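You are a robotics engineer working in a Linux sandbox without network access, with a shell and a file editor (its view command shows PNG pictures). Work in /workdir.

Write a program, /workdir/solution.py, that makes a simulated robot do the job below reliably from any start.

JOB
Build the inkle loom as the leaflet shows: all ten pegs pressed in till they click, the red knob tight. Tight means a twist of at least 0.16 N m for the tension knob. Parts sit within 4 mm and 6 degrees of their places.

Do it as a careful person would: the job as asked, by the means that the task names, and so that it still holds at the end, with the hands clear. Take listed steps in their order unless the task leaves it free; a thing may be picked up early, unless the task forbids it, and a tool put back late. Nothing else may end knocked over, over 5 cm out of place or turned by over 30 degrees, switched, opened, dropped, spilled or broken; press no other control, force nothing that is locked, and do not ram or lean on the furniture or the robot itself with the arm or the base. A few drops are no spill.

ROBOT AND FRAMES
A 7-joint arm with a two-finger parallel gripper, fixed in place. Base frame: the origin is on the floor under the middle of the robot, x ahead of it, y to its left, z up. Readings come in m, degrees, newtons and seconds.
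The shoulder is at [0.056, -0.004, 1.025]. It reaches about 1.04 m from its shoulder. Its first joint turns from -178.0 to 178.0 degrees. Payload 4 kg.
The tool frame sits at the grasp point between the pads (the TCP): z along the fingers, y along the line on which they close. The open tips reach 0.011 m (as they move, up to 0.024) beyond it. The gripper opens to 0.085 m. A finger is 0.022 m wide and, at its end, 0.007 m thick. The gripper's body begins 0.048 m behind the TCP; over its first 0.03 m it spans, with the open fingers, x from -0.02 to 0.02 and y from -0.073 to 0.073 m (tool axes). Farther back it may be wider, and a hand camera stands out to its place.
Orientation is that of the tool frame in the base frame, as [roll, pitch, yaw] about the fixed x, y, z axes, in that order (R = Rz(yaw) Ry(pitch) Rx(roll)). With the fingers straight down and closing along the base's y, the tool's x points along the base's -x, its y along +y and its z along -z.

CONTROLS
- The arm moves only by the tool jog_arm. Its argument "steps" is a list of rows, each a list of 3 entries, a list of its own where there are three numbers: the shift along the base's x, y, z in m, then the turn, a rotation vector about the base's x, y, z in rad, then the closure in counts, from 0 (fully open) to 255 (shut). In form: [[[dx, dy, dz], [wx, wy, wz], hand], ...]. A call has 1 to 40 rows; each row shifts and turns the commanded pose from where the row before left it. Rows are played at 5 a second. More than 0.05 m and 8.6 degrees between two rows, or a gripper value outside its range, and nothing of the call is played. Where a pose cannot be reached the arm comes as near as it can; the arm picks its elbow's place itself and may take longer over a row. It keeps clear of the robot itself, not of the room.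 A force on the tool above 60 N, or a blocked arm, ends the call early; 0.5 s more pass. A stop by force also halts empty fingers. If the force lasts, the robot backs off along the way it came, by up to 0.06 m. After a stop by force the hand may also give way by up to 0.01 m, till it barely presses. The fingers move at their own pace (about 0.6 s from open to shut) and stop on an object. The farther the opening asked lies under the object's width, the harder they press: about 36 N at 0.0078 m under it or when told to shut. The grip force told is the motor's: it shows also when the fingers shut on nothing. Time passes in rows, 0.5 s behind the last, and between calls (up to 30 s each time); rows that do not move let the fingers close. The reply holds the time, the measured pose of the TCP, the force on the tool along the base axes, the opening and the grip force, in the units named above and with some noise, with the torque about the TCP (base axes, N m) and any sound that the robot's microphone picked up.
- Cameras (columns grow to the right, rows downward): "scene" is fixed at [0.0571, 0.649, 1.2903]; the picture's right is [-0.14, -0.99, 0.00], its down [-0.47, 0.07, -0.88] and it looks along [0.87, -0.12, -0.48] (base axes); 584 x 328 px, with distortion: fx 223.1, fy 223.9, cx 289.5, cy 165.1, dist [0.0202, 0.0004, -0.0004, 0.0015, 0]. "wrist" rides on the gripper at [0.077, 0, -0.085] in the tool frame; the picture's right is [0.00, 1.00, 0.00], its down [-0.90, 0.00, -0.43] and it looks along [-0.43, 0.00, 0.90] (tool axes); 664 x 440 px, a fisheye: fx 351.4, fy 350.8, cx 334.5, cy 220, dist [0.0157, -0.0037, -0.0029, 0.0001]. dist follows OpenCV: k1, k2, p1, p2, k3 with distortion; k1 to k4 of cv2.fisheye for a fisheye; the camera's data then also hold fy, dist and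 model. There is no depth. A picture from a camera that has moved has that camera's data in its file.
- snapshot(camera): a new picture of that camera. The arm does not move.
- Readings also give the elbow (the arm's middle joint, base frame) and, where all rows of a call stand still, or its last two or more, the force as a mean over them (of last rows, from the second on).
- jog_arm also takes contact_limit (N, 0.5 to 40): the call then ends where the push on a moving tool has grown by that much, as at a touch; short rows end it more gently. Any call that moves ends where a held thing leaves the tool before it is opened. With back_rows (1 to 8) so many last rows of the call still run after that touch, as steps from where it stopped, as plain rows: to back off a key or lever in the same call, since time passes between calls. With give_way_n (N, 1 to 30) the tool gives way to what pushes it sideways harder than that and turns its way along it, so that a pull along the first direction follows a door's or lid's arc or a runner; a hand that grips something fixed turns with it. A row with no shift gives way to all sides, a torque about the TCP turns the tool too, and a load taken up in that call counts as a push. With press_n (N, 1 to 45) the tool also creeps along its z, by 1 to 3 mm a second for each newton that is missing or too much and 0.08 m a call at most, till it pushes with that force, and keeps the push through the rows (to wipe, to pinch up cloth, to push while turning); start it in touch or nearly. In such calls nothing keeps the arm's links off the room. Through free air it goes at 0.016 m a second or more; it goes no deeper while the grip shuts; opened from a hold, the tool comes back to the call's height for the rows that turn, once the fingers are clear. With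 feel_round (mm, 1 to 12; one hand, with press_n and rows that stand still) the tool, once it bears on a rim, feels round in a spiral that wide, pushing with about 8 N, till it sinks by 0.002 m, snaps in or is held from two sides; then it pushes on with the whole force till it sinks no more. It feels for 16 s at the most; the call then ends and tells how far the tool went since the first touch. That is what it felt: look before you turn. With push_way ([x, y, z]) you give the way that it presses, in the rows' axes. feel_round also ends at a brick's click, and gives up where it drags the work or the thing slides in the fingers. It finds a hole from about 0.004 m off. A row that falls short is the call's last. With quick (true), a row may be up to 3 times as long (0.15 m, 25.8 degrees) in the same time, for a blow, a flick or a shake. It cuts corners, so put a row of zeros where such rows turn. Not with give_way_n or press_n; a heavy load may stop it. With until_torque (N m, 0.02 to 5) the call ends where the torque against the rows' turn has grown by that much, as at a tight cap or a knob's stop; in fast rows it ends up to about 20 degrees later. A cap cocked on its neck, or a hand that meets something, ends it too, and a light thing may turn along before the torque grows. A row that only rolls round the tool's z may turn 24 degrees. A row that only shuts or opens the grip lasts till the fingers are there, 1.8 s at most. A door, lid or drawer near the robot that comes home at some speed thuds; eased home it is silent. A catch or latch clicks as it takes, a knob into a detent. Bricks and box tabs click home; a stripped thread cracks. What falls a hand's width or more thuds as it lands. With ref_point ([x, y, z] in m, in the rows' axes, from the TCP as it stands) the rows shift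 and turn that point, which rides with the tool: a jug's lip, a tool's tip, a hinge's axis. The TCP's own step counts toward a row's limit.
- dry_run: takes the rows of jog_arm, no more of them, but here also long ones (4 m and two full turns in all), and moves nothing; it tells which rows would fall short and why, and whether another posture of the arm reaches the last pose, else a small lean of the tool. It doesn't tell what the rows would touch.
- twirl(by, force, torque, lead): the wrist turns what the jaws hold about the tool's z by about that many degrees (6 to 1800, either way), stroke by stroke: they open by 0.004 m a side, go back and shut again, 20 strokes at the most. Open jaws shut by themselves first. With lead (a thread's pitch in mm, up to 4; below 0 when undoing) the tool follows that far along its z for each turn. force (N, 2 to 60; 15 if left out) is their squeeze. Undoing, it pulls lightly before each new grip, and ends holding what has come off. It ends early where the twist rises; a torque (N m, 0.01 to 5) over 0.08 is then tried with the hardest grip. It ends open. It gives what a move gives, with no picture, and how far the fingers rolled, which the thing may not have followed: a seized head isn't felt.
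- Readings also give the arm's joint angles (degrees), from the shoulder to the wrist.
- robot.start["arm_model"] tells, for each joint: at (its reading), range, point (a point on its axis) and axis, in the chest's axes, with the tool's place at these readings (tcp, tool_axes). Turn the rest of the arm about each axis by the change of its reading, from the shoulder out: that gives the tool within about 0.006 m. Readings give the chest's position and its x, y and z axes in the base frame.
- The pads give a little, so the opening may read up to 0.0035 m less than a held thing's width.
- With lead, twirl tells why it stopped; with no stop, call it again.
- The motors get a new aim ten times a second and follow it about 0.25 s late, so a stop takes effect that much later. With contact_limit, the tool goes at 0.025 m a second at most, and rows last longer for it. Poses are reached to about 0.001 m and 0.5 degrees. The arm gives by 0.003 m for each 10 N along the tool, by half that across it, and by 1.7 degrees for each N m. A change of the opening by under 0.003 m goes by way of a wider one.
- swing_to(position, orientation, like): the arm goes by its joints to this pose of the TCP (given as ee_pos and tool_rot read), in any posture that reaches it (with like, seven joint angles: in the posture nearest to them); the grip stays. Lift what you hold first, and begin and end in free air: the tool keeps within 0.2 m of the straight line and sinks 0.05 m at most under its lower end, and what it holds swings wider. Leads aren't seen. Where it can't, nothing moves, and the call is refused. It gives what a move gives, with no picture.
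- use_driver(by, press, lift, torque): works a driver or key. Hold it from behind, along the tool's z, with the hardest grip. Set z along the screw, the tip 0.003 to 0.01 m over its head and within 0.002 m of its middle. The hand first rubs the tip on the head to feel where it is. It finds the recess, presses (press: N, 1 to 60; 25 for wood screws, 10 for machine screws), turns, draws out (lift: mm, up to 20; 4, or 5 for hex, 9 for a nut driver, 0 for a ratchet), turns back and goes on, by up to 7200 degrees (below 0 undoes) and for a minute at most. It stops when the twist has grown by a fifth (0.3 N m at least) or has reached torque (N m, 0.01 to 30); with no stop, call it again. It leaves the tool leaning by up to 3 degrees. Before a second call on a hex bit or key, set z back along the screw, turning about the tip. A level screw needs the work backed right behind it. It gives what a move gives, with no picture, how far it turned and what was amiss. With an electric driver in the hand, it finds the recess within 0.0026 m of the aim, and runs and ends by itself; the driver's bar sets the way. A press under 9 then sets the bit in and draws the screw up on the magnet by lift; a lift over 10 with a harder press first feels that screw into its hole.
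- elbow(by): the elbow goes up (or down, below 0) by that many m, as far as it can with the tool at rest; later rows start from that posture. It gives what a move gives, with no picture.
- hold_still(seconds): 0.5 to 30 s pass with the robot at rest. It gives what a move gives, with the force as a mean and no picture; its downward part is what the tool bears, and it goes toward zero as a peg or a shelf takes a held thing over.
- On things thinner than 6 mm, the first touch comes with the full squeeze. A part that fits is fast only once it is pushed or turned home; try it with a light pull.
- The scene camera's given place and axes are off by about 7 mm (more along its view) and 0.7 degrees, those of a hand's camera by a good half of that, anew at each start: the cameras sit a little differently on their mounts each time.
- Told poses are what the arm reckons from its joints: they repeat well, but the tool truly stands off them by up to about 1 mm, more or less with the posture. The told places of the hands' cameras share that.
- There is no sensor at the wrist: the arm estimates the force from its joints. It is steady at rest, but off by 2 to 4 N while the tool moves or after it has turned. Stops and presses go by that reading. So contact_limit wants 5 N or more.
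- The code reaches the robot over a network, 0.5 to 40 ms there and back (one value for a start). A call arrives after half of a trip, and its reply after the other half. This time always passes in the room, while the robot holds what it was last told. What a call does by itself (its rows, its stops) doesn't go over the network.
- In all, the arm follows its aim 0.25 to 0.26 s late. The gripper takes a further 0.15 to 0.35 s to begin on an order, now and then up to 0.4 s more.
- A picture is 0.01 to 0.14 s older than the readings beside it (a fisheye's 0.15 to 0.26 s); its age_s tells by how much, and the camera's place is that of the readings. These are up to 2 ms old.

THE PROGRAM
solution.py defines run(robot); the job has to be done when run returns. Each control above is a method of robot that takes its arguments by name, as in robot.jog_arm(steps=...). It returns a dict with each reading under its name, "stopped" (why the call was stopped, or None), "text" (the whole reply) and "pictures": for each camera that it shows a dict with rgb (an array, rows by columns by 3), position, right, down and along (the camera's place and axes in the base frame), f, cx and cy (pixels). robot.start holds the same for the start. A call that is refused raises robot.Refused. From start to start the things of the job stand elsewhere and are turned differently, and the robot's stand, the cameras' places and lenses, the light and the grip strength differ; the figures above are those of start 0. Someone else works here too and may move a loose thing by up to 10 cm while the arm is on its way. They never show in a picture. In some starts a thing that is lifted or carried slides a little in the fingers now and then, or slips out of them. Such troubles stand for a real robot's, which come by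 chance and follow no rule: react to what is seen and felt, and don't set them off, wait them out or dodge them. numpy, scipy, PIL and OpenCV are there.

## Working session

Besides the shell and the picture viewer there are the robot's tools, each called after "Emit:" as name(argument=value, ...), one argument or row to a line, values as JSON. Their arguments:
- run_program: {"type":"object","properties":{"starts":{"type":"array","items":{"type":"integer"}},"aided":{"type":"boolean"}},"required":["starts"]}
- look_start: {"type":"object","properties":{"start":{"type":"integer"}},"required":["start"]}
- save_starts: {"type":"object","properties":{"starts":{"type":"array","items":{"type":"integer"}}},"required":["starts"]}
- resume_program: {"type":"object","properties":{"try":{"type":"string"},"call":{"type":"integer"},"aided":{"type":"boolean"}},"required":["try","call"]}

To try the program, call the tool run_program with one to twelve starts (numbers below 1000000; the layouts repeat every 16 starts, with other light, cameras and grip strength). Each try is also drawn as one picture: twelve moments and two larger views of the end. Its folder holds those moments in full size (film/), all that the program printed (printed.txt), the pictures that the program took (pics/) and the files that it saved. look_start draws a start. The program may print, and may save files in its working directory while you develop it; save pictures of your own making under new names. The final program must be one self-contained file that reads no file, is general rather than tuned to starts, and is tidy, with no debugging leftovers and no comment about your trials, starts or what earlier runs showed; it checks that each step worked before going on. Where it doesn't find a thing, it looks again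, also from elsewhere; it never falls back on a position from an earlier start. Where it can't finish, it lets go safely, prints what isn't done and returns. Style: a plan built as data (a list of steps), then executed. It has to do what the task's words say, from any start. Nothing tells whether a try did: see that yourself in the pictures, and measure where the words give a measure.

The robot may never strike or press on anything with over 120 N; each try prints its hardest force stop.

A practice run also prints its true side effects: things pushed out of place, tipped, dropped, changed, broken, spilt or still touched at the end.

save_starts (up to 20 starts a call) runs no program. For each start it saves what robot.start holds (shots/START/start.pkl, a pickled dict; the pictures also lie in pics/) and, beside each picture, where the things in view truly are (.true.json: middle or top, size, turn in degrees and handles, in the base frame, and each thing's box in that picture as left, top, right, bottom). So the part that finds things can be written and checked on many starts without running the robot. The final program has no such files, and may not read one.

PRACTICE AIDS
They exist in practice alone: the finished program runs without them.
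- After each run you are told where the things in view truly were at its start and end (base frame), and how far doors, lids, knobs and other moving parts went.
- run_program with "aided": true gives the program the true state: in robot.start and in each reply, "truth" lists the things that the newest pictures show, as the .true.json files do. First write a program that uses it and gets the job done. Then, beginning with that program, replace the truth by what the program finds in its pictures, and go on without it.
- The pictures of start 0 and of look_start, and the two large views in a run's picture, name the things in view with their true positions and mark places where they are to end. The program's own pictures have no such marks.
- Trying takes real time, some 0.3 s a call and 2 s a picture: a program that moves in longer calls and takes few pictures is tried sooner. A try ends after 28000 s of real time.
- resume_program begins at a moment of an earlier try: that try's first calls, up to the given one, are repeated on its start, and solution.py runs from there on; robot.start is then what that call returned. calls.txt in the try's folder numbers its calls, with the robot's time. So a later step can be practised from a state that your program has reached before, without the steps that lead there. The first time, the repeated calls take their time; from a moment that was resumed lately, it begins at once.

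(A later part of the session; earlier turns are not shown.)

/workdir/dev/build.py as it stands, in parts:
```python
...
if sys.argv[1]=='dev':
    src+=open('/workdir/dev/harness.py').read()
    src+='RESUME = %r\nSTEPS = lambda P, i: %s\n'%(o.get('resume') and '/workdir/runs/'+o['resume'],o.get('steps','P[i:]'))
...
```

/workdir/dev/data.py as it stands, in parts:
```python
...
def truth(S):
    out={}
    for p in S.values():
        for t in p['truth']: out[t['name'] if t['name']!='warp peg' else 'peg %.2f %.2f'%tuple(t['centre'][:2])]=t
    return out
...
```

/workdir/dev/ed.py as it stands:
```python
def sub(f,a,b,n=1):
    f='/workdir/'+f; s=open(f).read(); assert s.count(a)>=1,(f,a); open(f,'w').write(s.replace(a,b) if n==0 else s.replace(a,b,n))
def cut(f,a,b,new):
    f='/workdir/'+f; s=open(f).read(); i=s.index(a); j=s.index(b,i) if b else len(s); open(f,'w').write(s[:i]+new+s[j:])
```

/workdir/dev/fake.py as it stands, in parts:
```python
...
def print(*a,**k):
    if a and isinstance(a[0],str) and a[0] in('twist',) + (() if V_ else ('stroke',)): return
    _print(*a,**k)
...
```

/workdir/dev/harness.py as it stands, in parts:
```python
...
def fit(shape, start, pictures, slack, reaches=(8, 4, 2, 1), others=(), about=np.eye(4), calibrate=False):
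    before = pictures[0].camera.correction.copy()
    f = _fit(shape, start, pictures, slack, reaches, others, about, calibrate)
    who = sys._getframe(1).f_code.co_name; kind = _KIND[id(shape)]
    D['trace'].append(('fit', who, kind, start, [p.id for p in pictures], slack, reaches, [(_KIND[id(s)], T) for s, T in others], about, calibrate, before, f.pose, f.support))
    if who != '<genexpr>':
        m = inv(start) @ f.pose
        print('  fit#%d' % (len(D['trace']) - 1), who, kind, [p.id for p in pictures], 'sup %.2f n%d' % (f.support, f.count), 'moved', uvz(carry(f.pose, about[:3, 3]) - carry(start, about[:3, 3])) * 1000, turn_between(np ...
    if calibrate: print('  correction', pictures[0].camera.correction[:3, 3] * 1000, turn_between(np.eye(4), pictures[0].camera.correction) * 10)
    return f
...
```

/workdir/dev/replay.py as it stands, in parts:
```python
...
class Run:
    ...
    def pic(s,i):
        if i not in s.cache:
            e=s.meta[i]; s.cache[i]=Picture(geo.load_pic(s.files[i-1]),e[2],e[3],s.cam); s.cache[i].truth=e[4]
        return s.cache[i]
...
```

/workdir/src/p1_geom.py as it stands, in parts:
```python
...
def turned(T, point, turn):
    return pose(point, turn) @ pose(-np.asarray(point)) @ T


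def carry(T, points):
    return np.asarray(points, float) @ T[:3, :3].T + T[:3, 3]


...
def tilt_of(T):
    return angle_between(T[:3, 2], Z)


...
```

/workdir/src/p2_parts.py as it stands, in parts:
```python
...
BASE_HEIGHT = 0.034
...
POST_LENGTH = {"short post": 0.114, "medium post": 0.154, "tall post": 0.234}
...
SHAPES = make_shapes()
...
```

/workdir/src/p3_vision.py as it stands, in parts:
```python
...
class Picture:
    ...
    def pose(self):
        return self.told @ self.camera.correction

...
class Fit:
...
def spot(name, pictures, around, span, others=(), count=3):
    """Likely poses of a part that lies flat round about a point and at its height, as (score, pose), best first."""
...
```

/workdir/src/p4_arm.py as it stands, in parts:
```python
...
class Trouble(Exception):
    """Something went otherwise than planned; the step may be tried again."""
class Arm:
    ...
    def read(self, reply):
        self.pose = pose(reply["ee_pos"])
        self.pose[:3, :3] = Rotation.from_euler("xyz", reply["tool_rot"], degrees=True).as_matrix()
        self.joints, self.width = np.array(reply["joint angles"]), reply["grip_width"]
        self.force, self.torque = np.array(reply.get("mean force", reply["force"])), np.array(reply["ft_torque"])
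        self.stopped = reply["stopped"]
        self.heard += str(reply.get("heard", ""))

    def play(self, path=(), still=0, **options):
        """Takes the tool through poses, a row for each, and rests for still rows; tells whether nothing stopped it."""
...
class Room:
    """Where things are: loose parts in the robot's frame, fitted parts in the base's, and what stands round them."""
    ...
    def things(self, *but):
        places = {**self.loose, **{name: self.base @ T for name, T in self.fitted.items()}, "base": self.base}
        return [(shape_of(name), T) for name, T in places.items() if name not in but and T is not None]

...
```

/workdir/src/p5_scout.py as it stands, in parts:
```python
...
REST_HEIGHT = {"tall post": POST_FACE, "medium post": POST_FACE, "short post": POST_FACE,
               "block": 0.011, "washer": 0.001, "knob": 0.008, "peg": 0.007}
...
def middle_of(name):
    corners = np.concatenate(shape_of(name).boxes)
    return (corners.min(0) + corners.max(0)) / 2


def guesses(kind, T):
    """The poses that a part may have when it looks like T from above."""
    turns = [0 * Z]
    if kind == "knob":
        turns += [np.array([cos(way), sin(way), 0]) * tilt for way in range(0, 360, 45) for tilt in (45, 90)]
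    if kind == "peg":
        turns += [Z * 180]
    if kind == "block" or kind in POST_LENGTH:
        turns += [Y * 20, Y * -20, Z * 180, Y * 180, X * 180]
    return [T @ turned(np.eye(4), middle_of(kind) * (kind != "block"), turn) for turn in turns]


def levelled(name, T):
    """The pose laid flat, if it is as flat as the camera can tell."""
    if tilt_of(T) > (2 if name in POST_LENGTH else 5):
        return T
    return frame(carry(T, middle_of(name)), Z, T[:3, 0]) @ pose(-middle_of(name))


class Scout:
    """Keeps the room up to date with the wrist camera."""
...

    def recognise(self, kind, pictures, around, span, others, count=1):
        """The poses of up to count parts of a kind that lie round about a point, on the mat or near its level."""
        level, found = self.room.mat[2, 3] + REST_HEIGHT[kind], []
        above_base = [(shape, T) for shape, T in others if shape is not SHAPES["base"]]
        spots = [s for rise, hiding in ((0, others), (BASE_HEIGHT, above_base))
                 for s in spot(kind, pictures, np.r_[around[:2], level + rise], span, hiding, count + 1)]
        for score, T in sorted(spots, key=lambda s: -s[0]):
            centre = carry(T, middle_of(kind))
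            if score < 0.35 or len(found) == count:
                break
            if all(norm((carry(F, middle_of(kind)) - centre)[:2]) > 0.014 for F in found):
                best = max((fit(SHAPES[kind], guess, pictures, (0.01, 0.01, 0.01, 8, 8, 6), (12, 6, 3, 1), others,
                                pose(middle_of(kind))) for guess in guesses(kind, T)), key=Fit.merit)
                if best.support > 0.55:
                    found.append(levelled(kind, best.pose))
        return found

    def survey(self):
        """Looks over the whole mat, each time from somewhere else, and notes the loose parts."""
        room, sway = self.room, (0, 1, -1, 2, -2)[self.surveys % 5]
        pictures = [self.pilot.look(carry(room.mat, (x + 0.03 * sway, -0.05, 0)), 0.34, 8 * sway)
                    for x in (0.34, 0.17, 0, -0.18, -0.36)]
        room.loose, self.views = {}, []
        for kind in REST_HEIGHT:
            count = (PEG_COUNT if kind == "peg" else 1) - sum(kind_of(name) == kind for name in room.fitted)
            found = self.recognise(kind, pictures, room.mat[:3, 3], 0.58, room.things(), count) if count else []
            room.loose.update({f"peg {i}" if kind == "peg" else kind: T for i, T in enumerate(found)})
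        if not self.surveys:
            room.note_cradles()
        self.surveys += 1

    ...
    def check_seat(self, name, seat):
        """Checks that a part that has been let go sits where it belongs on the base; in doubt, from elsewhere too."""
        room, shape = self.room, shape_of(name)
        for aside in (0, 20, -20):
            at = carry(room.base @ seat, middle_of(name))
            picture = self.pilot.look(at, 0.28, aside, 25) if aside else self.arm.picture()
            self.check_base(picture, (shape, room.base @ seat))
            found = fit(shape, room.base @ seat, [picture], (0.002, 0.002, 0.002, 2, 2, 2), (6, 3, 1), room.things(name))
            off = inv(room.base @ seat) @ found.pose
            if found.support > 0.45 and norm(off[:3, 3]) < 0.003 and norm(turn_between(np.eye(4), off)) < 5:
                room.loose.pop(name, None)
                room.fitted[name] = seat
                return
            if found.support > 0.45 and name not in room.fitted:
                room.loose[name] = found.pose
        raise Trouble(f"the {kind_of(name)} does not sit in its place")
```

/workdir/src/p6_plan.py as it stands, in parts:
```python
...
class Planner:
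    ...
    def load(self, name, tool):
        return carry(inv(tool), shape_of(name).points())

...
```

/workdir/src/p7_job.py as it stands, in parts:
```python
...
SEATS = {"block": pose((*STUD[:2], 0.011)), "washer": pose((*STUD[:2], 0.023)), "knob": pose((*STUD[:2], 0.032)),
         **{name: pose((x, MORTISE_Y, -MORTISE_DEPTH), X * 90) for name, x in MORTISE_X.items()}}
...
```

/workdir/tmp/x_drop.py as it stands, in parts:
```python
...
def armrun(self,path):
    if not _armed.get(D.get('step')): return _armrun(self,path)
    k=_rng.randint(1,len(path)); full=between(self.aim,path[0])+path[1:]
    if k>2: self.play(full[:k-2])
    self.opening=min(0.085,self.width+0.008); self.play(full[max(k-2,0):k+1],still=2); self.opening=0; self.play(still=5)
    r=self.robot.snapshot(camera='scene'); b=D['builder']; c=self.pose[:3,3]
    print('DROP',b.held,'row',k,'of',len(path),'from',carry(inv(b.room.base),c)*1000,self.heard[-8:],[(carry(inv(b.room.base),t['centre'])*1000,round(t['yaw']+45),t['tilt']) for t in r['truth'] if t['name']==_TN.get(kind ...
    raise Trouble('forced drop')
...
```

Emit:
run_program(
  starts=[61,66,69,71],
  aided=true,
)

```text
start 61: the program ran to its end; ended at 320 s after 214 calls; force stops 0; side effects: none; picture: runs/034_start61/film.png
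truly, at the start (base frame, m): short post middle [0.754, -0.009, 0.758], turned -45.0 degrees; tall post middle [0.899, -0.069, 0.758], turned -45.0 degrees; medium post middle [0.82, -0.046, 0.758], turned -45.0 degrees; tension block middle [0.418, 0.193, 0.762], turned 27.0 degrees; brass washer middle [0.569, 0.131, 0.76], turned -45.0 degrees; warp peg middle [0.294, 0.421, 0.763], turned -45.0 degrees; warp peg middle [0.323, 0.392, 0.763], turned -45.0 degrees; warp peg middle [0.353, 0.362, 0.763], turned -45.0 degrees; warp peg middle [0.383, 0.332, 0.763], turned -45.0 degrees; warp peg middle [0.412, 0.302, 0.763], turned -45.0 degrees; warp peg middle [0.386, 0.513, 0.763], turned -45.0 degrees; warp peg middle [0.415, 0.483, 0.763], turned -45.0 degrees; warp peg middle [0.445, 0.454, 0.763], turned -45.0 degrees; warp peg middle [0.475, 0.424, 0.763], turned -45.0 degrees; warp peg middle [0.504, 0.394, 0.763], turned -45.0 degrees; tension knob middle [0.714, 0.055, 0.759], turned 28.0 degrees
truly, at the end (base frame, m): short post middle [0.628, 0.247, 0.792], turned -30.0 degrees; tall post middle [0.661, 0.402, 0.78], turned -16.0 degrees; medium post middle [0.643, 0.069, 0.758], turned 38.0 degrees; tension block middle [0.418, 0.193, 0.762], turned 27.0 degrees; brass washer middle [0.569, 0.131, 0.76], turned -45.0 degrees; warp peg middle [0.294, 0.421, 0.763], turned -45.0 degrees; warp peg middle [0.323, 0.392, 0.763], turned -45.0 degrees; warp peg middle [0.353, 0.362, 0.763], turned -45.0 degrees; warp peg middle [0.383, 0.332, 0.763], turned -45.0 degrees; warp peg middle [0.412, 0.302, 0.763], turned -45.0 degrees; warp peg middle [0.386, 0.513, 0.763], turned -45.0 degrees; warp peg middle [0.415, 0.483, 0.763], turned -45.0 degrees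; warp peg middle [0.445, 0.454, 0.763], turned -45.0 degrees; warp peg middle [0.475, 0.424, 0.763], turned -45.0 degrees; warp peg middle [0.504, 0.394, 0.763], turned -45.0 degrees; tension knob middle [0.714, 0.055, 0.759], turned 28.0 degrees
TROUBLE c72 p19 forced drop
TROUBLE c131 p34 forced drop
TROUBLE c192 p49 forced drop
The loom is built.
END t 320.0 calls 214 pics 56 cpu 66

start 66: the program ran to its end; ended at 410 s after 285 calls; force stops 0; side effects: none; picture: runs/034_start66/film.png
truly, at the start (base frame, m): short post middle [0.633, -0.09, 0.758], turned -140.0 degrees; tall post middle [0.939, -0.14, 0.758], turned -56.0 degrees; medium post middle [0.747, -0.101, 0.758], turned -139.0 degrees; tension block middle [0.498, 0.122, 0.762], turned 45.0 degrees; brass washer middle [0.569, 0.06, 0.76], turned -45.0 degrees; warp peg middle [0.294, 0.35, 0.763], turned -45.0 degrees; warp peg middle [0.324, 0.321, 0.763], turned -45.0 degrees; warp peg middle [0.353, 0.291, 0.763], turned -45.0 degrees; warp peg middle [0.383, 0.261, 0.763], turned -45.0 degrees; warp peg middle [0.413, 0.232, 0.763], turned -45.0 degrees; warp peg middle [0.386, 0.442, 0.763], turned -45.0 degrees; warp peg middle [0.415, 0.413, 0.763], turned -45.0 degrees; warp peg middle [0.445, 0.383, 0.763], turned -45.0 degrees; warp peg middle [0.475, 0.353, 0.763], turned -45.0 degrees; warp peg middle [0.505, 0.323, 0.763], turned -45.0 degrees; tension knob middle [0.525, 0.018, 0.759], turned -154.0 degrees
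truly, at the end (base frame, m): short post middle [0.572, 0.261, 0.842], turned -62.0 degrees; tall post middle [0.728, -0.092, 0.758], turned 95.0 degrees; medium post middle [0.673, 0.053, 0.782], turned -19.0 degrees; tension block middle [0.498, 0.122, 0.762], turned 45.0 degrees; brass washer middle [0.569, 0.06, 0.76], turned -45.0 degrees; warp peg middle [0.294, 0.35, 0.763], turned -45.0 degrees; warp peg middle [0.324, 0.321, 0.763], turned -45.0 degrees; warp peg middle [0.353, 0.291, 0.763], turned -45.0 degrees; warp peg middle [0.383, 0.261, 0.763], turned -45.0 degrees; warp peg middle [0.413, 0.232, 0.763], turned -45.0 degrees; warp peg middle [0.386, 0.442, 0.763], turned -45.0 degrees; warp peg middle [0.415, 0.413, 0.763], turned -45.0 degrees; warp peg middle [0.445, 0.383, 0.763], turned -45.0 degrees; warp peg middle [0.475, 0.353, 0.763], turned -45.0 degrees; warp peg middle [0.505, 0.324, 0.763], turned -45.0 degrees; tension knob middle [0.525, 0.018, 0.759], turned -154.0 degrees
TROUBLE c73 p20 forced drop
TROUBLE c147 p40 forced drop
TROUBLE c202 p54 the fingers did not get round the tall post
TROUBLE c218 p58 the fingers did not get round the tall post
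TROUBLE c234 p62 the fingers did not get round the tall post
TROUBLE c250 p66 the fingers did not get round the tall post
TROUBLE c282 p74 the tall post has moved
The loom is built.
END t 410.3 calls 285 pics 75 cpu 98

start 69: the program ran to its end; ended at 546 s after 353 calls; force stops 0; side effects: none; picture: runs/034_start69/film.png
truly, at the start (base frame, m): short post middle [0.637, 0.025, 0.758], turned 114.0 degrees; tall post middle [0.862, -0.104, 0.758], turned 99.0 degrees; medium post middle [0.784, -0.01, 0.758], turned -45.0 degrees; tension block middle [0.458, 0.227, 0.762], turned 33.0 degrees; brass washer middle [0.534, 0.166, 0.76], turned -45.0 degrees; warp peg middle [0.258, 0.457, 0.763], turned -45.0 degrees; warp peg middle [0.288, 0.427, 0.763], turned -45.0 degrees; warp peg middle [0.318, 0.397, 0.763], turned -45.0 degrees; warp peg middle [0.347, 0.367, 0.763], turned -45.0 degrees; warp peg middle [0.377, 0.338, 0.763], turned -45.0 degrees; warp peg middle [0.35, 0.548, 0.763], turned -45.0 degrees; warp peg middle [0.38, 0.519, 0.763], turned -45.0 degrees; warp peg middle [0.41, 0.489, 0.763], turned -45.0 degrees; warp peg middle [0.439, 0.459, 0.763], turned -45.0 degrees; warp peg middle [0.469, 0.43, 0.763], turned -45.0 degrees; tension knob middle [0.535, 0.044, 0.748], turned -8.0 degrees
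truly, at the end (base frame, m): short post middle [0.551, 0.389, 0.816], turned -45.0 degrees; tall post middle [0.682, 0.314, 0.791], turned -36.0 degrees; medium post middle [0.848, 0.228, 0.771], turned -68.0 degrees; tension block middle [0.458, 0.227, 0.762], turned 33.0 degrees; brass washer middle [0.534, 0.166, 0.76], turned -45.0 degrees; warp peg middle [0.258, 0.457, 0.763], turned -45.0 degrees; warp peg middle [0.288, 0.427, 0.763], turned -45.0 degrees; warp peg middle [0.318, 0.397, 0.763], turned -45.0 degrees; warp peg middle [0.347, 0.367, 0.763], turned -45.0 degrees; warp peg middle [0.377, 0.338, 0.763], turned -45.0 degrees; warp peg middle [0.35, 0.548, 0.763], turned -45.0 degrees; warp peg middle [0.38, 0.519, 0.763], turned -45.0 degrees; warp peg middle [0.41, 0.489, 0.763], turned -45.0 degrees; warp peg middle [0.439, 0.459, 0.763], turned -45.0 degrees; warp peg middle [0.469, 0.43, 0.763], turned -45.0 degrees; tension knob middle [0.535, 0.044, 0.748], turned -8.0 degrees
TROUBLE c50 p15 forced drop
TROUBLE c63 p19 the short post does not sit in its place
    REFUSED swing_to it found no way there; nothing moved
TROUBLE c140 p37 forced drop
TROUBLE c179 p48 forced drop
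TROUBLE c192 p52 the tall post does not sit in its place
TROUBLE c228 p64 the tall post lies where it cannot be taken
TROUBLE c293 p85 the tall post has moved
TROUBLE c305 p89 the tall post has moved
TROUBLE c350 p104 the tall post lies where it cannot be taken
The loom is built.
END t 545.7 calls 353 pics 105 cpu 150

start 71: the program ran to its end; ended at 348 s after 233 calls; force stops 0; side effects: none; picture: runs/034_start71/film.png
truly, at the start (base frame, m): short post middle [0.719, 0.026, 0.758], turned -45.0 degrees; tall post middle [0.864, -0.034, 0.758], turned -45.0 degrees; medium post middle [0.784, -0.01, 0.758], turned -45.0 degrees; tension block middle [0.442, 0.237, 0.762], turned 73.0 degrees; brass washer middle [0.534, 0.166, 0.76], turned -45.0 degrees; warp peg middle [0.258, 0.457, 0.763], turned -45.0 degrees; warp peg middle [0.288, 0.427, 0.763], turned -45.0 degrees; warp peg middle [0.318, 0.397, 0.763], turned -45.0 degrees; warp peg middle [0.347, 0.367, 0.763], turned -45.0 degrees; warp peg middle [0.377, 0.338, 0.763], turned -45.0 degrees; warp peg middle [0.35, 0.548, 0.763], turned -45.0 degrees; warp peg middle [0.38, 0.519, 0.763], turned -45.0 degrees; warp peg middle [0.41, 0.489, 0.763], turned -45.0 degrees; warp peg middle [0.439, 0.459, 0.763], turned -45.0 degrees; warp peg middle [0.469, 0.43, 0.763], turned -45.0 degrees; tension knob middle [0.511, 0.084, 0.754], turned 110.0 degrees
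truly, at the end (base frame, m): short post middle [0.703, 0.069, 0.758], turned 72.0 degrees; tall post middle [0.611, 0.329, 0.876], turned -45.0 degrees; medium post middle [0.813, 0.203, 0.781], turned -53.0 degrees; tension block middle [0.442, 0.237, 0.762], turned 73.0 degrees; brass washer middle [0.534, 0.166, 0.76], turned -45.0 degrees; warp peg middle [0.258, 0.457, 0.763], turned -45.0 degrees; warp peg middle [0.288, 0.427, 0.763], turned -45.0 degrees; warp peg middle [0.318, 0.397, 0.763], turned -45.0 degrees; warp peg middle [0.347, 0.367, 0.763], turned -45.0 degrees; warp peg middle [0.377, 0.338, 0.763], turned -45.0 degrees; warp peg middle [0.35, 0.548, 0.763], turned -45.0 degrees; warp peg middle [0.38, 0.519, 0.763], turned -45.0 degrees; warp peg middle [0.41, 0.489, 0.763], turned -45.0 degrees; warp peg middle [0.439, 0.459, 0.763], turned -45.0 degrees; warp peg middle [0.469, 0.43, 0.763], turned -45.0 degrees; tension knob middle [0.511, 0.084, 0.754], turned 109.0 degrees
    REFUSED jog_arm row 1 steps farther than a row can; nothing moved
TROUBLE c131 p33 forced drop
TROUBLE c162 p43 the tall post has moved
TROUBLE c202 p52 forced drop
TROUBLE c208 p54 the tall post has shifted in the fingers
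The loom is built.
END t 348.1 calls 233 pics 59 cpu 64
```

```bash
cd /workdir && cat > tmp/dr.sh <<'EOF'
for d in runs/$1_*; do echo "== $d"; grep -E '^(DROP|FAILED|TROUBLE|Trace|[A-Za-z]*Error)' $d/log.txt | grep -v 'forced drop' | sed 's/array//g; s/  */ /g' | cut -c1-170; done
EOF
bash tmp/dr.sh 034
```

```text
== runs/034_start61
DROP short post row 14 of 20 from [-85.4 -45.8 143.3] [(([-31.4, -26.5, 6.9]), 15, 0)]
DROP medium post row 6 of 20 from [ 82.3 -135.4 159.3] thud [(([ 105.5, -143.1, -27.4]), 83, 0)]
DROP tall post row 21 of 22 from [-50.8 3.2 146. ] thud [(([-115.9, 106.6, -5.4]), 29, 16)]
== runs/034_start66
DROP short post row 24 of 27 from [-124.7 -9. 142.1] [(([-130.7, -4.4, 55.7]), -17, 90)]
DROP medium post row 27 of 27 from [133.7 -0.9 150.2] [(([119.4, -65.6, 1.1]), 7, 158)]
TROUBLE c202 p54 the fingers did not get round the tall post
TROUBLE c218 p58 the fingers did not get round the tall post
TROUBLE c234 p62 the fingers did not get round the tall post
TROUBLE c250 p66 the fingers did not get round the tall post
TROUBLE c282 p74 the tall post has moved
FAILED STEP stand the tall post in its mortise
== runs/034_start69
DROP short post row 8 of 25 from [ 79.6 -160.2 138.7] thud [(([ 118.9, -138.3, -26.7]), 156, 0)]
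TROUBLE c63 p19 the short post does not sit in its place
DROP medium post row 22 of 22 from [134.4 2.4 146. ] thud [(([187.8, 116.3, -13.2]), -23, 18)]
DROP tall post row 20 of 26 from [ -29.7 -102.4 156.7] thud [(([ 9.5, 59.5, 6. ]), 9, 22)]
TROUBLE c192 p52 the tall post does not sit in its place
TROUBLE c228 p64 the tall post lies where it cannot be taken
TROUBLE c293 p85 the tall post has moved
TROUBLE c305 p89 the tall post has moved
TROUBLE c350 p104 the tall post lies where it cannot be taken
FAILED STEP stand the tall post in its mortise
== runs/034_start71
DROP medium post row 22 of 22 from [135.3 3.5 146.4] [(([182.1, 73.4, -3.6]), -8, 26)]
TROUBLE c162 p43 the tall post has moved
DROP tall post row 20 of 20 from [-49.6 2.1 147.5] [(([-49.1, 7.1, 115.3]), -4, 97)]
TROUBLE c208 p54 the tall post has shifted in the fingers
```

```bash
cd /workdir && for s in 61 66 69 71; do grep -E "check_seat|^DROP" runs/034_start$s/log.txt | cut -c1-48 | tr '\n' ';' | sed 's/  fit#[0-9]* check_seat//g; s/ moved[^;]*;/;/g; s/ row[^;]*;/;/g'; echo; done; echo; grep -h "check_seat" runs/031*/log.txt | awk '{k=$3; for(i=1;i<=NF;i++) if($i=="sup") a[k]=a[k]" "$(i+1)"/"$(i+2)} END{for(k in a) print k,a[k]}'; grep -B6 -A2 "REFUSED" runs/034_start71/log.txt | cut -c1-170; grep -E "tall post|TROUB" runs/034_start66/log.txt | grep -v "recognise#.*0 of" | cut -c1-170 | sed -n 1,60p | tail -22
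```

```text
DROP short post; short post [21] sup 0.48 n1;DROP medium post; medium post [36] sup 0.48 n;DROP tall post; tall post [51] sup 0.50 n12;
DROP short post; short post [22] sup 0.56 n1;DROP medium post; medium post [42] sup 0.56 n;
DROP short post; short post [17] sup 0.41 n1; short post [18] sup 0.20 n2; short post [19] sup 0.29 n2; short post [29] sup 0.91 n1;DROP medium post; medium post [39] sup 0.48 n;DROP tall post; tall post [50] sup 0.31 n24; tall post [51] sup 0.17 n46; tall post [52] sup 0.20 n46;
 short post [20] sup 0.48 n1;DROP medium post; medium post [35] sup 0.47 n;DROP tall post; tall post [59] sup 0.95 n30;

tall  0.94/n300 0.93/n301 0.98/n300 0.97/n295
washer  1.00/n42 0.93/n40 1.00/n40 0.98/n42
block  0.91/n264 0.92/n151 0.86/n256 0.81/n157 0.93/n256 0.90/n170 0.96/n281 0.88/n181
short  0.91/n172 0.93/n171 0.94/n170 0.87/n171
medium  0.98/n230 0.95/n234 0.97/n230 0.93/n232
knob  0.89/n105 0.93/n90 0.81/n104 0.86/n114 0.80/n109 0.81/n101 0.86/n112 0.85/n110 0.84/n101 0.92/n90 0.93/n97 0.92/n90
  fit#112 confirm short post [18] sup 0.94 n217 moved [ 0.1 -0.2 -0. ] [ 0. -0. -0.] err [-0.3 -0.4 -0.3] yaw 74.9/75 tilt 0.0/0
    c65 t105.2  armrun<pick n2  [388.6 509.8 790.3] F [ 1.3 -1.1  0.4] w60.0 q [ 27  47   9 118 -44 -29   8]   
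    c66 t106.9  feel<pick n6 {'contact_limit': 9} [402.3 517.2 774.9] F [-0.1  1.1 -0.2] w60.0 q [ 26  50   8 115 -42 -29   8]   
    c67 t108.5  grip<pick n1  [402.1 517.4 774.9] F [-0.2  0.5 -0.3] w40.0 q [ 25  50   8 115 -42 -29   7]   
    c68 t109.5  armrun<pick n2  [402.3 517.7 835.1] F [ 0.6 -0.3  1.2] w0.0 q [ 30  42  15 116 -49 -20  15]   
    c69 t110.4  armrun<try_route n6  [403.5 519.6 845.4] F [1.3 2.9 1.6] w0.0 q [ 31  40  16 116 -50 -20  16]  stopped in row 2: the held thing left the tool; the command
    REFUSED jog_arm row 1 steps farther than a row can; nothing moved
stand the short post in its mortise: row 1 steps farther than a row can; nothing moved
    c71 t111.7  grip<release n1  [402.1 517.  840.6] F [0.4 1.7 0.5] w60.0 q [ 32  41  17 116 -50 -19  16]   
  fit#486 confirm tall post [60, 61, 62] sup 0.85 n1372 moved [-0.  -0.3  0.4] [-0.1 -0.1 -0. ] err [0.4 1.3 0.3] yaw -75.2/-76 tilt 0.2/0
  fit#487 confirm tall post [62] sup 0.94 n367 moved [ 0.2 -1.   0.1] [-0. -0. -0.] err [0.6 0.2 0.4] yaw -75.2/-76 tilt 0.0/0
TROUBLE c234 p62 the fingers did not get round the tall post
stand the tall post in its mortise: the fingers did not get round the tall post
  recognise#498 tall post [64, 65] 1 of 1 cpu 1.0
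  pick tall post tilt 0 w 0.04 cost 20
  fit#502 confirm tall post [64, 65, 66] sup 0.85 n1373 moved [-0.1 -0.5  0.4] [-0.1 -0.1 -0. ] err [ 0.5  1.1 -0. ] yaw -75.2/-76 tilt 0.1/0
  fit#503 confirm tall post [66] sup 0.92 n368 moved [-0.  -1.   0.1] [-0. -0. -0.] err [0.4 0.1 0.1] yaw -75.2/-76 tilt 0.0/0
TROUBLE c250 p66 the fingers did not get round the tall post
stand the tall post in its mortise: the fingers did not get round the tall post
  recognise#514 tall post [68, 69] 1 of 1 cpu 1.0
  pick tall post tilt 0 w 0.04 cost 20
  fit#518 confirm tall post [68, 69, 70] sup 0.81 n1374 moved [-0.2 -0.7  0.3] [-0.2  0.1 -0. ] err [ 0.5  1.1 -0.6] yaw -75.2/-76 tilt 0.2/0
  fit#519 confirm tall post [70] sup 0.88 n369 moved [ 0.2 -1.   0.1] [-0. -0. -0.] err [ 0.7  0.1 -0.4] yaw -75.2/-76 tilt 0.0/0
  fit#521 check_hold tall post [71] sup 0.88 n212 moved [ 0.2 -0.6  2.6] [0.1 0.  0.5] err [1.2 1.  1.8] yaw 76.4/75 tilt 0.1/0
  recognise#530 tall post [72, 73] 1 of 1 cpu 1.0
  pick tall post tilt 45 w 0.04 cost 0
  fit#534 confirm tall post [72, 73, 74] sup 0.67 n1243 moved [-0. -0.  0.] [-0.  0.  0.] err [-62.4  41.8  16.9] yaw 74.4/95 tilt 19.0/0
  fit#535 confirm tall post [74] sup 0.18 n348 moved [-0.7  1.7  0.6] [-0.   0.  -0.7] err [-63.1  43.5  17.5] yaw 73.7/95 tilt 19.0/0
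TROUBLE c282 p74 the tall post has moved
stand the tall post in its mortise: the tall post has moved
FAILED STEP stand the tall post in its mortise
```

```bash
cd /workdir && awk '/^STEP 7/,/TROUBLE c218/' runs/034_start66/log.txt | grep -E "drag|pick|TROUB|recognise|^  +\[" | cut -c1-190 | head -24; awk '/TROUBLE c250/,/TROUBLE c282/' runs/034_start66/log.txt | grep -E "lay_down|pick|TROUB|^  +\[" | cut -c1-170 | head -20
```

```text
  recognise#434 tall post [48, 49] 1 of 1 cpu 1.0
       [411.3 -36.9 -28.8]  err [0.9 1.6 0.2] yaw -55.0/-56 tilt 0.0/0
  pick tall post tilt 45 w 0.04 cost 56
    c179 t282.0  armrun<pick n2  [748.5 484.7 795.7] F [ 0.  -1.4 -1.4] w60.0 q [-38  86 -66  31  28  53  61]   
    c180 t283.7  feel<pick n6 {'contact_limit': 9} [751.9 501.  780.3] F [1.  0.7 0.2] w60.0 q [-34  89 -66  25  28  54  63]   
    c181 t285.6  grip<pick n1  [752.1 500.1 780. ] F [0.6 0.7 0.8] w40.0 q [-35  88 -66  26  28  54  62]   
    c182 t286.5  armrun<pick n2  [751.2 500.3 840.5] F [ 1.1  0.  -1.4] w40.0 q [-35  84 -67  26  30  58  58]   
  recognise#450 tall post [52, 53] 1 of 1 cpu 1.0
       [ 168.7 -141.8  -29.1]  err [-0.1  1.7 -0.3] yaw -75.1/-76 tilt 0.0/0
  pick tall post tilt 0 w 0.04 cost 20
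    c199 t306.2  armrun<pick n2  [523.3 456.4 800.1] F [0.3 1.4 0.9] w60.0 q [-2 57  5 60 -5 64 23]   
    c200 t307.8  feel<pick n6 {'contact_limit': 9} [524.  456.4 793.5] F [-0.1 -1.6  1.5] w60.0 q [-2 58  5 60 -5 63 23]  stopped in row 5: the force on the tool changed by as much as was as
TROUBLE c202 p54 the fingers did not get round the tall post
  recognise#466 tall post [56, 57] 1 of 1 cpu 1.0
       [ 170.8 -141.9  -29. ]  err [ 0.3  1.3 -0.3] yaw -75.2/-76 tilt 0.0/0
  pick tall post tilt 0 w 0.04 cost 20
    c215 t324.4  armrun<pick n2  [525.2 455.4 800.6] F [-0.6  0.8  1.3] w60.0 q [-8 58 -8 59  8 64 15]   
    c216 t326.1  feel<pick n6 {'contact_limit': 9} [526.2 456.2 790.5] F [-0.4 -0.6  1.7] w60.0 q [-8 59 -8 59  8 63 15]  stopped in row 6: the force on the tool changed by as much as was as
TROUBLE c218 p58 the fingers did not get round the tall post
TROUBLE c250 p66 the fingers did not get round the tall post
       [ 171.  -142.   -29.7]  err [ 0.7  1.8 -0.8] yaw -75.2/-76 tilt 0.0/0
  pick tall post tilt 0 w 0.04 cost 20
    c263 t381.4  armrun<pick n2  [524.3 456.3 799.3] F [-1.3  0.2  0.8] w60.0 q [-18  62 -36  58  34  68   1]   
    c264 t383.3  feel<pick n6 {'contact_limit': 9} [524.8 455.5 777.7] F [1.1 0.4 0.6] w60.0 q [-18  64 -35  59  34  66   1]   
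    c265 t384.7  grip<pick n1  [525.  455.4 777.8] F [1.1 0.3 0.4] w40.0 q [-18  64 -35  59  34  66   1]   
    c266 t385.6  armrun<pick n2  [525.3 454.9 837.4] F [-0.4 -0.6 -1.9] w40.0 q [-19  60 -37  56  34  73   2]   
    c270 t391.7  armrun<lay_down n2  [518.7 499.3 799. ] F [-0.3 -0.1 11.2] w40.0 q [-19  72 -60  50  57  80 143]   
    c271 t393.0  feel<lay_down n4 {'contact_limit': 9} [518.6 498.9 798.9] F [1.  0.1 1.7] w40.5 q [-20  72 -60  51  57  79 143]  stopped in row 4: the force on the tool 
       [ 163.8 -107.5  -12. ] sup 0.89 err [-0.1  0.8 -1.1] yaw 74.4/73 tilt 19.1/20
  pick tall post tilt 45 w 0.04 cost 0
TROUBLE c282 p74 the tall post has moved
```

```bash
cd /workdir && cat > tmp/e.py <<'EOF'
exec(open('dev/ed.py').read())
f='src/p5_scout.py'
sub(f,'if found.support > 0.45 and norm(off','if found.support > 0.68 and norm(off')
sub(f,'if found.support > 0.45 and name not in room.fitted','if found.support > 0.68 and name not in room.fitted')
sub(f,'''        turns += [Y * 20, Y * -20, Z * 180, Y * 180, X * 180]
    return [T @ turned(np.eye(4), middle_of(kind) * (kind != "block"), turn) for turn in turns]
''','''        turns += [Y * 20, Y * -20, X * 20, X * -20]
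    return [T @ turned(np.eye(4), middle_of(kind), turn) for turn in turns]


def look_alikes(kind, T):
    """The poses in which a part has much the same outline as at T."""
    turns = {"peg": [Z], "washer": [], "knob": []}.get(kind, [X, Y, Z])
    return [T @ turned(np.eye(4), middle_of(kind) * (kind != "block"), axis * 180) for axis in turns]
''')
sub(f,'''    if kind == "peg":
        turns += [Z * 180]
''','''    if kind == "peg":
        turns += [X * 25, X * -25]
''')
cut(f,'                best = max((fit(SHAPES[kind], guess','                if best.support > 0.55:\n                    found','''                best = max(map(refit, guesses(kind, T)), key=Fit.merit)
                best = max([best, *map(refit, look_alikes(kind, best.pose))], key=Fit.merit)
''')
sub(f,'''        level, found = self.room.mat[2, 3] + REST_HEIGHT[kind], []
''','''        level, found = self.room.mat[2, 3] + REST_HEIGHT[kind], []

        def refit(T):
            return fit(SHAPES[kind], T, pictures, (0.01, 0.01, 0.01, 8, 8, 6), (12, 6, 3, 1), others, pose(middle_of(kind)))

''')
sub('tmp/x_drop.py','    if k>2: self.play(full[:k-2])','    if k>2 and not self.play(full[:k-2]): raise Trouble("real stop")')
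sub('dev/harness.py',"if who != '<genexpr>':","if who != '<genexpr>' and not (who == 'refit' and kind != 'base'):")
EOF
python3 tmp/e.py; sed -n '/^def guesses/,/^def levelled/p' src/p5_scout.py; cat dev/replay.py
```

```text
def guesses(kind, T):
    """The poses that a part may have when it looks like T from above."""
    turns = [0 * Z]
    if kind == "knob":
        turns += [np.array([cos(way), sin(way), 0]) * tilt for way in range(0, 360, 45) for tilt in (45, 90)]
    if kind == "peg":
        turns += [X * 25, X * -25]
    if kind == "block" or kind in POST_LENGTH:
        turns += [Y * 20, Y * -20, X * 20, X * -20]
    return [T @ turned(np.eye(4), middle_of(kind), turn) for turn in turns]


def look_alikes(kind, T):
    """The poses in which a part has much the same outline as at T."""
    turns = {"peg": [Z], "washer": [], "knob": []}.get(kind, [X, Y, Z])
    return [T @ turned(np.eye(4), middle_of(kind) * (kind != "block"), axis * 180) for axis in turns]


def levelled(name, T):
"""exec me: replays fits of a dev run. R=Run('017_start13'); R.pic(id); R.refit(index); R.show(index)"""
import sys,glob,json,pickle,os
sys.path.insert(0,'/workdir/dev'); import geo
for f in sorted(glob.glob('/workdir/src/p*.py')): exec(compile(open(f).read(),f,'exec'))
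np.set_printoptions(precision=2,suppress=True,linewidth=200)
U=np.array([1,-1,0])/2**.5; V=np.array([1,1,0])/2**.5
uvz=lambda x: np.array([x@U,x@V,x[2]])
def overlay(p,items,k=2,crop=None,reach=1,others=()):
    im=cv2.resize(p.rgb.clip(0,255).astype(np.uint8),None,fx=k,fy=k,interpolation=cv2.INTER_CUBIC)
    e=cv2.resize(p.free,None,fx=k,fy=k,interpolation=cv2.INTER_NEAREST); im[cv2.Canny((e*255).astype(np.uint8),50,100)>0]=(0,120,255)
    allp=[np.zeros((0,2))]
    for shape,T in items:
        pts,n,px,w=p.match(shape,T,reach,others); pr=p.project(carry(T,pts)); allp.append(pr)
        for a,b,ww in zip(pr,px,w):
            ok=np.linalg.norm(a-b)<1.2 and ww>0.1
            cv2.circle(im,tuple(np.round(((a+0.5)*k-0.5)*8).astype(int)),8,(0,255,255) if ok else (255,0,255),-1,cv2.LINE_AA,3)
    if crop:
        P=np.vstack(allp); c=(P.min(0)+P.max(0))/2*k if len(P) else np.array([332,220])*k
        im=cv2.getRectSubPix(im,crop,tuple(map(float,c)))
    return im
class Run:
    def __init__(s,name):
        s.dir=sorted(glob.glob('/workdir/runs/'+name+'*'))[-1]; s.trace=pickle.load(open(s.dir+'/trace.pkl','rb')); s.cam=Camera(); s.cache={}
        s.meta={e[1]:e for e in s.trace if e[0]=='pic'}
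        s.files=sorted(glob.glob(s.dir+'/pics/*_wrist.png'),key=lambda f:int(os.path.basename(f).split('_')[0])); s.files=s.files[len(s.files)-len(s.meta):]
    def pic(s,i):
        if i not in s.cache:
            e=s.meta[i]; s.cache[i]=Picture(geo.load_pic(s.files[i-1]),e[2],e[3],s.cam); s.cache[i].truth=e[4]
        return s.cache[i]
    def args(s,i):
        _,who,kind,start,ids,slack,reaches,others,about,cal,corr,res,sup=s.trace[i]; s.cam.correction=corr.copy()
        return dict(shape=SHAPES[kind],start=start,pictures=[s.pic(j) for j in ids],slack=slack,reaches=reaches,others=[(SHAPES[k],T) for k,T in others],about=about,calibrate=cal)
    def refit(s,i,**kw): return fit(**{**s.args(i),**kw})
    def show(s,i,k=2,crop=(660,500),again=False,**kw):
        T=s.refit(i,**kw).pose if again else s.trace[i][-2]; a=s.args(i)
        return [overlay(p,[(a['shape'],T)],k,crop,1,a['others']) for p in a['pictures']]
```

```bash
cd /workdir && cat > tmp/b.py <<'EOF'
exec(open('/workdir/dev/replay.py').read())
import types,time
np.set_printoptions(precision=0,suppress=True)
TN={'block':'tension block','washer':'brass washer','knob':'tension knob','peg':'warp peg'}; MID={'block':(0,-0.030,0),'peg':(0,-0.0295,0)}
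for name in sys.argv[1:]:
    R=Run(name); last=None
    for e in R.trace:
        if e[0]=='recognise' and e[1]=='knob' and len(e[2])==5:
            _,kind,ids,around,span,others,count,mat,corr,found=e; R.cam.correction=corr.copy(); pics=[R.pic(i) for i in ids]
            base=[T for k,T in others if k=='base'][0]; truth={t['name']:t for p in pics for t in p.truth}
            key=str([np.round(t['centre'],2) for k,t in sorted(truth.items()) if 'post' in k or 'block' in k])
            if key==last: continue
            first=last is None; last=key
            if first: continue
            sc=Scout.__new__(Scout); sc.room=Room(base=base,mat=mat)
            for k in POST_LENGTH:
                if k in truth and abs(truth[k]['tilt']-90)<3 and abs(carry(inv(base),truth[k]['centre'])[1]-0.02)<0.005: sc.room.fitted[k]=SEATS[k]
            for k in ('tall post','medium post','short post','block'):
                if k in sc.room.fitted: continue
                t0=time.time(); F=sc.recognise(k,pics,around,span,sc.room.things(),1); t=truth.get(TN.get(k,k))
                if F: sc.room.loose[k]=F[0]
                if t is None: continue
                err=norm(carry(F[0],MID.get(k,middle_of(k)))-t['centre'])*1000 if F else 999
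                if err>5 or t['tilt']>7 or t['centre'][2]>0.77 or abs(tilt_of(F[0])-t['tilt'])>5: print(name,ids[0],k,'true',carry(inv(base),t['centre'])*1000,t['yaw'],t['tilt'],'| err %.0f'%err,F and 'tilt %.0f yaw %.0f'%(tilt_of(F[0]),np.degrees(np.arctan2(F[0][1,0],F[0][0,0]))),'%.1fs'%(time.time()-t0))
EOF
(python3 tmp/b.py 034_start61 034_start66 033_start61 033_start66 > tmp/f1.txt 2>&1 &) ; python3 tmp/b.py 034_start69 034_start71 033_start69 033_start71; sleep 20; cat tmp/f1.txt
```

```text
034_start69 40 medium post true [188. 117. -14.] -68.0 18 | err 999 [] 3.8s
034_start69 53 tall post true [10. 61.  6.] -36.0 22 | err 189 tilt 18 yaw -68 4.3s
034_start69 53 medium post true [188. 117. -13.] -68.0 18 | err 186 tilt 158 yaw -36 2.8s
034_start61 22 short post true [-31. -26.   7.] -30.0 0 | err 2 tilt 0 yaw -30 2.5s
034_start61 37 short post true [-31. -26.   7.] -30.0 0 | err 2 tilt 0 yaw -30 2.4s
Traceback (most recent call last):
  File "/workdir/tmp/b.py", line 9, in <module>
    _,kind,ids,around,span,others,count,mat,corr,found=e; R.cam.correction=corr.copy(); pics=[R.pic(i) for i in ids]
                                                                                              ~~~~~^^^
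  File "<string>", line 28, in pic
IndexError: list index out of rangeTraceback (most recent call last):
  File "/workdir/tmp/b.py", line 9, in <module>
    _,kind,ids,around,span,others,count,mat,corr,found=e; R.cam.correction=corr.copy(); pics=[R.pic(i) for i in ids]
                                                                                              ~~~~~^^^
  File "<string>", line 28, in pic
IndexError: list index out of range
```

```bash
cd /workdir && ls runs/034_start71/pics | wc -l; ls runs/034_start71/pics | grep png | tr '\n' ' ' | cut -c1-900; ls runs/031_start58/pics | grep -c wrist.png;  ls runs/034_start69/pics | grep -c wrist.png; ls runs/034_start61/pics | grep -c wrist.png
```

```text
122
000_scene.png 000_wrist.png 003_wrist.png 007_wrist.png 010_wrist.png 014_wrist.png 017_wrist.png 021_wrist.png 024_wrist.png 028_wrist.png 031_wrist.png 035_wrist.png 038_wrist.png 042_wrist.png 045_wrist.png 052_wrist.png 061_wrist.png 070_wrist.png 073_wrist.png 077_wrist.png 090_wrist.png 092_wrist.png 095_wrist.png 099_wrist.png 102_wrist.png 105_wrist.png 109_wrist.png 113_wrist.png 116_wrist.png 122_wrist.png 130_wrist.png 138_wrist.png 142_wrist.png 145_wrist.png 154_scene.png 159_wrist.png 161_wrist.png 165_wrist.png 168_wrist.png 171_wrist.png 174_wrist.png 177_wrist.png 181_wrist.png 184_wrist.png 187_wrist.png 191_wrist.png 194_wrist.png 197_wrist.png 201_wrist.png 208_wrist.png 216_wrist.png 219_wrist.png 222_wrist.png 231_scene.png 234_wrist.png 237_wrist.png 244_wrist.png 247_wrist.png 250_wrist.png 258_wrist.png 264_wrist.png 
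141
103
54
```

```bash
cd /workdir && cat > tmp/e.py <<'EOF'
exec(open('dev/ed.py').read())
sub('dev/replay.py',"; s.files=s.files[len(s.files)-len(s.meta):]","""
        P=np.array([json.load(open(f[:-3]+'json'))['position'] for f in s.files]); F=s.files; s.files=[]
        for i,e in sorted(s.meta.items()):
            d=norm(P-carry(e[2],(0.077,0,-0.085)),axis=1); d2=d+1e-5*np.abs(np.arange(len(F))-i); s.files.append(F[d2.argmin()] if d[d2.argmin()]<0.001 else None)""")
sub('tmp/b.py',"pics=[R.pic(i) for i in ids]","pics=[R.pic(i) for i in ids if R.files[i-1]]; print('missing',ids) if len(pics)<5 else 0")
EOF
python3 tmp/e.py; (python3 tmp/b.py 034_start61 034_start66 033_start61 033_start66 > tmp/f1.txt 2>&1 &) ; python3 tmp/b.py 034_start71 033_start69 033_start71; sleep 45; cat tmp/f1.txt
```

```text
missing [7, 8, 9, 10, 11]
missing [21, 22, 23, 24, 25]
034_start71 21 medium post true [313. -97. -27.] -45.0 0 | err 3 tilt 6 yaw -45 2.2s
034_start71 21 short post true [ 197. -103.  -27.] 75.0 0 | err 2 tilt 6 yaw 75 1.8s
034_start71 21 block true [-104. -166.  -23.] 73.0 0 | err 302 tilt 172 yaw -46 3.4s
missing [36, 37, 38, 39, 40]
missing [7, 8, 9, 10, 11]
missing [22, 23, 24, 25, 26]
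missing [37, 38, 39, 40, 41]
Traceback (most recent call last):
  File "/workdir/tmp/b.py", line 9, in <module>
    _,kind,ids,around,span,others,count,mat,corr,found=e; R.cam.correction=corr.copy(); pics=[R.pic(i) for i in ids if R.files[i-1]]; print('missing',ids) if len(pics)<5 else 0
                                                                                                                       ~~~~~~~^^^^^
IndexError: list index out of rangeTraceback (most recent call last):
  File "/workdir/tmp/b.py", line 20, in <module>
    t0=time.time(); F=sc.recognise(k,pics,around,span,sc.room.things(),1); t=truth.get(TN.get(k,k))
                      ~~~~~~~~~~~~^^^^^^^^^^^^^^^^^^^^^^^^^^^^^^^^^^^^^^^
  File "/workdir/src/p5_scout.py", line 119, in recognise
    for s in spot(kind, pictures, np.r_[around[:2], level + rise], span, hiding, count + 1)]
             ~~~~^^^^^^^^^^^^^^^^^^^^^^^^^^^^^^^^^^^^^^^^^^^^^^^^^^^^^^^^^^^^^^^^^^^^^^^^^^
  File "/workdir/src/p3_vision.py", line 255, in spot
    scores = np.array([sum(cv2.filter2D(maps[colour], -1, kernel, borderType=cv2.BORDER_CONSTANT)
                       ~~~^^^^^^^^^^^^^^^^^^^^^^^^^^^^^^^^^^^^^^^^^^^^^^^^^^^^^^^^^^^^^^^^^^^^^^^
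                           for colour, kernel in kernels(patches, middle, yaw, cell).items()) for yaw in yaws])
                           ^^^^^^^^^^^^^^^^^^^^^^^^^^^^^^^^^^^^^^^^^^^^^^^^^^^^^^^^^^^^^^^^^^
  File "/workdir/src/p3_vision.py", line 255, in <genexpr>
    scores = np.array([sum(cv2.filter2D(maps[colour], -1, kernel, borderType=cv2.BORDER_CONSTANT)
                           ~~~~~~~~~~~~^^^^^^^^^^^^^^^^^^^^^^^^^^^^^^^^^^^^^^^^^^^^^^^^^^^^^^^^^^
cv2.error: OpenCV(4.12.0) :-1: error: (-5:Bad argument) in function 'filter2D'
> Overload resolution failed:
>  - src is not a numpy array, neither a scalar
>  - Expected Ptr<cv::UMat> for argument 'src'
```

```bash
cd /workdir && cat > tmp/e.py <<'EOF'
exec(open('dev/ed.py').read())
sub('dev/replay.py',"        for i,e in sorted(s.meta.items()):\n","        M=carry(inv(s.meta[1][2]),P); M=M[norm(M-(0.077,0,-0.085),axis=1).argmin()]\n        for i,e in sorted(s.meta.items()):\n")
sub('dev/replay.py',"carry(e[2],(0.077,0,-0.085))","carry(e[2],M)")
EOF
python3 tmp/e.py; (python3 tmp/b.py 034_start61 034_start66 033_start61 033_start66 > tmp/f1.txt 2>&1 &) ; python3 tmp/b.py 034_start71 033_start69 033_start71 2>&1 | tail -20; sleep 45; tail -20 tmp/f1.txt
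```

```text
034_start71 36 medium post true [182.  74.  -4.] -53.0 26 | err 170 tilt 4 yaw 75 2.7s
034_start71 36 short post true [ 197. -103.  -27.] 75.0 0 | err 163 tilt 26 yaw -53 2.3s
033_start69 22 block true [39. -9. 16.] -58.0 0 | err 2 tilt 0 yaw -58 3.7s
033_start71 36 block true [ 46. -10.  13.] 134.0 177 | err 2 tilt 177 yaw 134 4.2s
Traceback (most recent call last):
  File "/workdir/tmp/b.py", line 9, in <module>
    _,kind,ids,around,span,others,count,mat,corr,found=e; R.cam.correction=corr.copy(); pics=[R.pic(i) for i in ids if R.files[i-1]]; print('missing',ids) if len(pics)<5 else 0
                                                                                                                       ~~~~~~~^^^^^
IndexError: list index out of range
034_start61 22 short post true [-31. -26.   7.] -30.0 0 | err 2 tilt 0 yaw -30 2.3s
034_start61 37 short post true [-31. -26.   7.] -30.0 0 | err 2 tilt 0 yaw -30 2.3s
Traceback (most recent call last):
  File "/workdir/tmp/b.py", line 9, in <module>
    _,kind,ids,around,span,others,count,mat,corr,found=e; R.cam.correction=corr.copy(); pics=[R.pic(i) for i in ids if R.files[i-1]]; print('missing',ids) if len(pics)<5 else 0
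                                                                                                                       ~~~~~~~^^^^^
IndexError: list index out of range
```

```bash
cd /workdir && cat > tmp/e.py <<'EOF'
exec(open('dev/ed.py').read())
sub('dev/replay.py',"F=s.files; s.files=[]","F=s.files; s.files={}")
sub('dev/replay.py',"s.files.append(F[d2.argmin()] if d[d2.argmin()]<0.001 else None)","s.files[i-1]=F[d2.argmin()] if d[d2.argmin()]<0.001 else None")
f='src/p5_scout.py'
cut(f,'    def recognise(','    def survey(','''    def recognise(self, kind, pictures, around, span, others, count=1):
        """The poses of up to count parts of a kind that lie round about a point, on the mat or on the base."""
        level, middle, found = self.room.mat[2, 3] + REST_HEIGHT[kind], middle_of(kind), []

        def best_of(starts):
            return max((fit(SHAPES[kind], T, pictures, (0.01, 0.01, 0.01, 8, 8, 6), (12, 6, 3, 1), others, pose(middle))
                        for T in starts), key=Fit.merit)

        above_base = [(shape, T) for shape, T in others if shape is not SHAPES["base"]]
        spots = [T for rise, hiding in ((0, others), (BASE_HEIGHT, above_base))
                 for score, T in spot(kind, pictures, np.r_[around[:2], level + rise], span, hiding, count + 2)
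                 if score > 0.3]
        for rough in sorted((best_of(guesses(kind, T)) for T in spots), key=Fit.merit, reverse=True):
            if len(found) < count and all(norm(carry(T, middle) - carry(rough.pose, middle)) > 0.02 for T in found):
                best = best_of([rough.pose] + look_alikes(kind, rough.pose))
                if best.support > 0.55 and best.count > 20:
                    found.append(levelled(kind, best.pose))
        return found

''')
sub('dev/harness.py',"if who != '<genexpr>' and not (who == 'refit' and kind != 'base'):","if who != '<genexpr>':")
EOF
python3 tmp/e.py; (python3 tmp/b.py 034_start61 034_start66 033_start61 033_start66 > tmp/f1.txt 2>&1 &) ; python3 tmp/b.py 034_start69 034_start71 033_start69 033_start71 2>&1 | tail -20; sleep 30; tail -20 tmp/f1.txt
```

```text
034_start69 40 medium post true [188. 117. -14.] -68.0 18 | err 1 tilt 18 yaw -68 4.2s
034_start69 53 tall post true [10. 61.  6.] -36.0 22 | err 117 tilt 168 yaw -134 4.2s
034_start69 53 medium post true [188. 117. -13.] -68.0 18 | err 187 tilt 22 yaw 144 4.0s
034_start71 36 medium post true [182.  74.  -4.] -53.0 26 | err 170 tilt 2 yaw 75 4.2s
034_start71 36 short post true [ 197. -103.  -27.] 75.0 0 | err 163 tilt 26 yaw -53 3.3s
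033_start69 22 block true [39. -9. 16.] -58.0 0 | err 3 tilt 0 yaw -58 4.6s
033_start71 36 block true [ 46. -10.  13.] 134.0 177 | err 1 tilt 178 yaw 134 4.9s
```

```bash
cd /workdir && cat tmp/f1.txt; cat > tmp/f.py <<'EOF'
exec(open('/workdir/dev/replay.py').read())
ims=[]
for n,ids in (('034_start69',(54,55)),('034_start71',(36,37))):
    R=Run(n); ims.append(np.hstack([R.pic(i).rgb.astype(np.uint8) for i in ids]))
cv2.imwrite('tmp/a.png',np.vstack(ims)[...,::-1])
EOF
python3 tmp/f.py
```

```text
034_start61 22 short post true [-31. -26.   7.] -30.0 0 | err 2 tilt 0 yaw -30 3.3s
034_start61 37 medium post true [ 106. -143.  -27.] 38.0 0 | err 2 tilt 9 yaw 38 4.3s
034_start61 37 short post true [-31. -26.   7.] -30.0 0 | err 2 tilt 0 yaw -30 3.3s
034_start61 52 tall post true [-116.  106.   -5.] -16.0 16 | err 305 tilt 0 yaw 38 4.3s
034_start61 52 medium post true [ 105. -143.  -27.] 38.0 0 | err 299 tilt 16 yaw -16 3.7s
034_start61 52 short post true [-31. -27.   7.] -30.0 0 | err 2 tilt 0 yaw -30 3.1s
034_start66 23 medium post true [ 245. -143.  -29.] -139.0 0 | err 999 [] 4.9s
034_start66 23 short post true [-133.   -5.   55.] -62.0 90 | err 999 [] 3.9s
034_start66 43 medium post true [120. -66.   1.] -38.0 158 | err 4 tilt 158 yaw -36 3.6s
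034_start66 43 short post true [-132.   -4.   55.] -62.0 90 | err 293 tilt 174 yaw 136 3.0s
033_start61 22 block true [ 28. -41.  12.] -85.0 5 | err 2 tilt 0 yaw -85 4.4s
missing [40, 41, 42, 43, 44]
033_start66 27 medium post true [ 247. -144.  -29.] -139.0 0 | err 999 [] 4.5s
033_start66 27 short post true [ 157. -215.  -29.] -140.0 0 | err 6 tilt 0 yaw -139 3.0s
033_start66 27 block true [-14. -48.  45.] 10.0 90 | err 999 [] 5.6s
```

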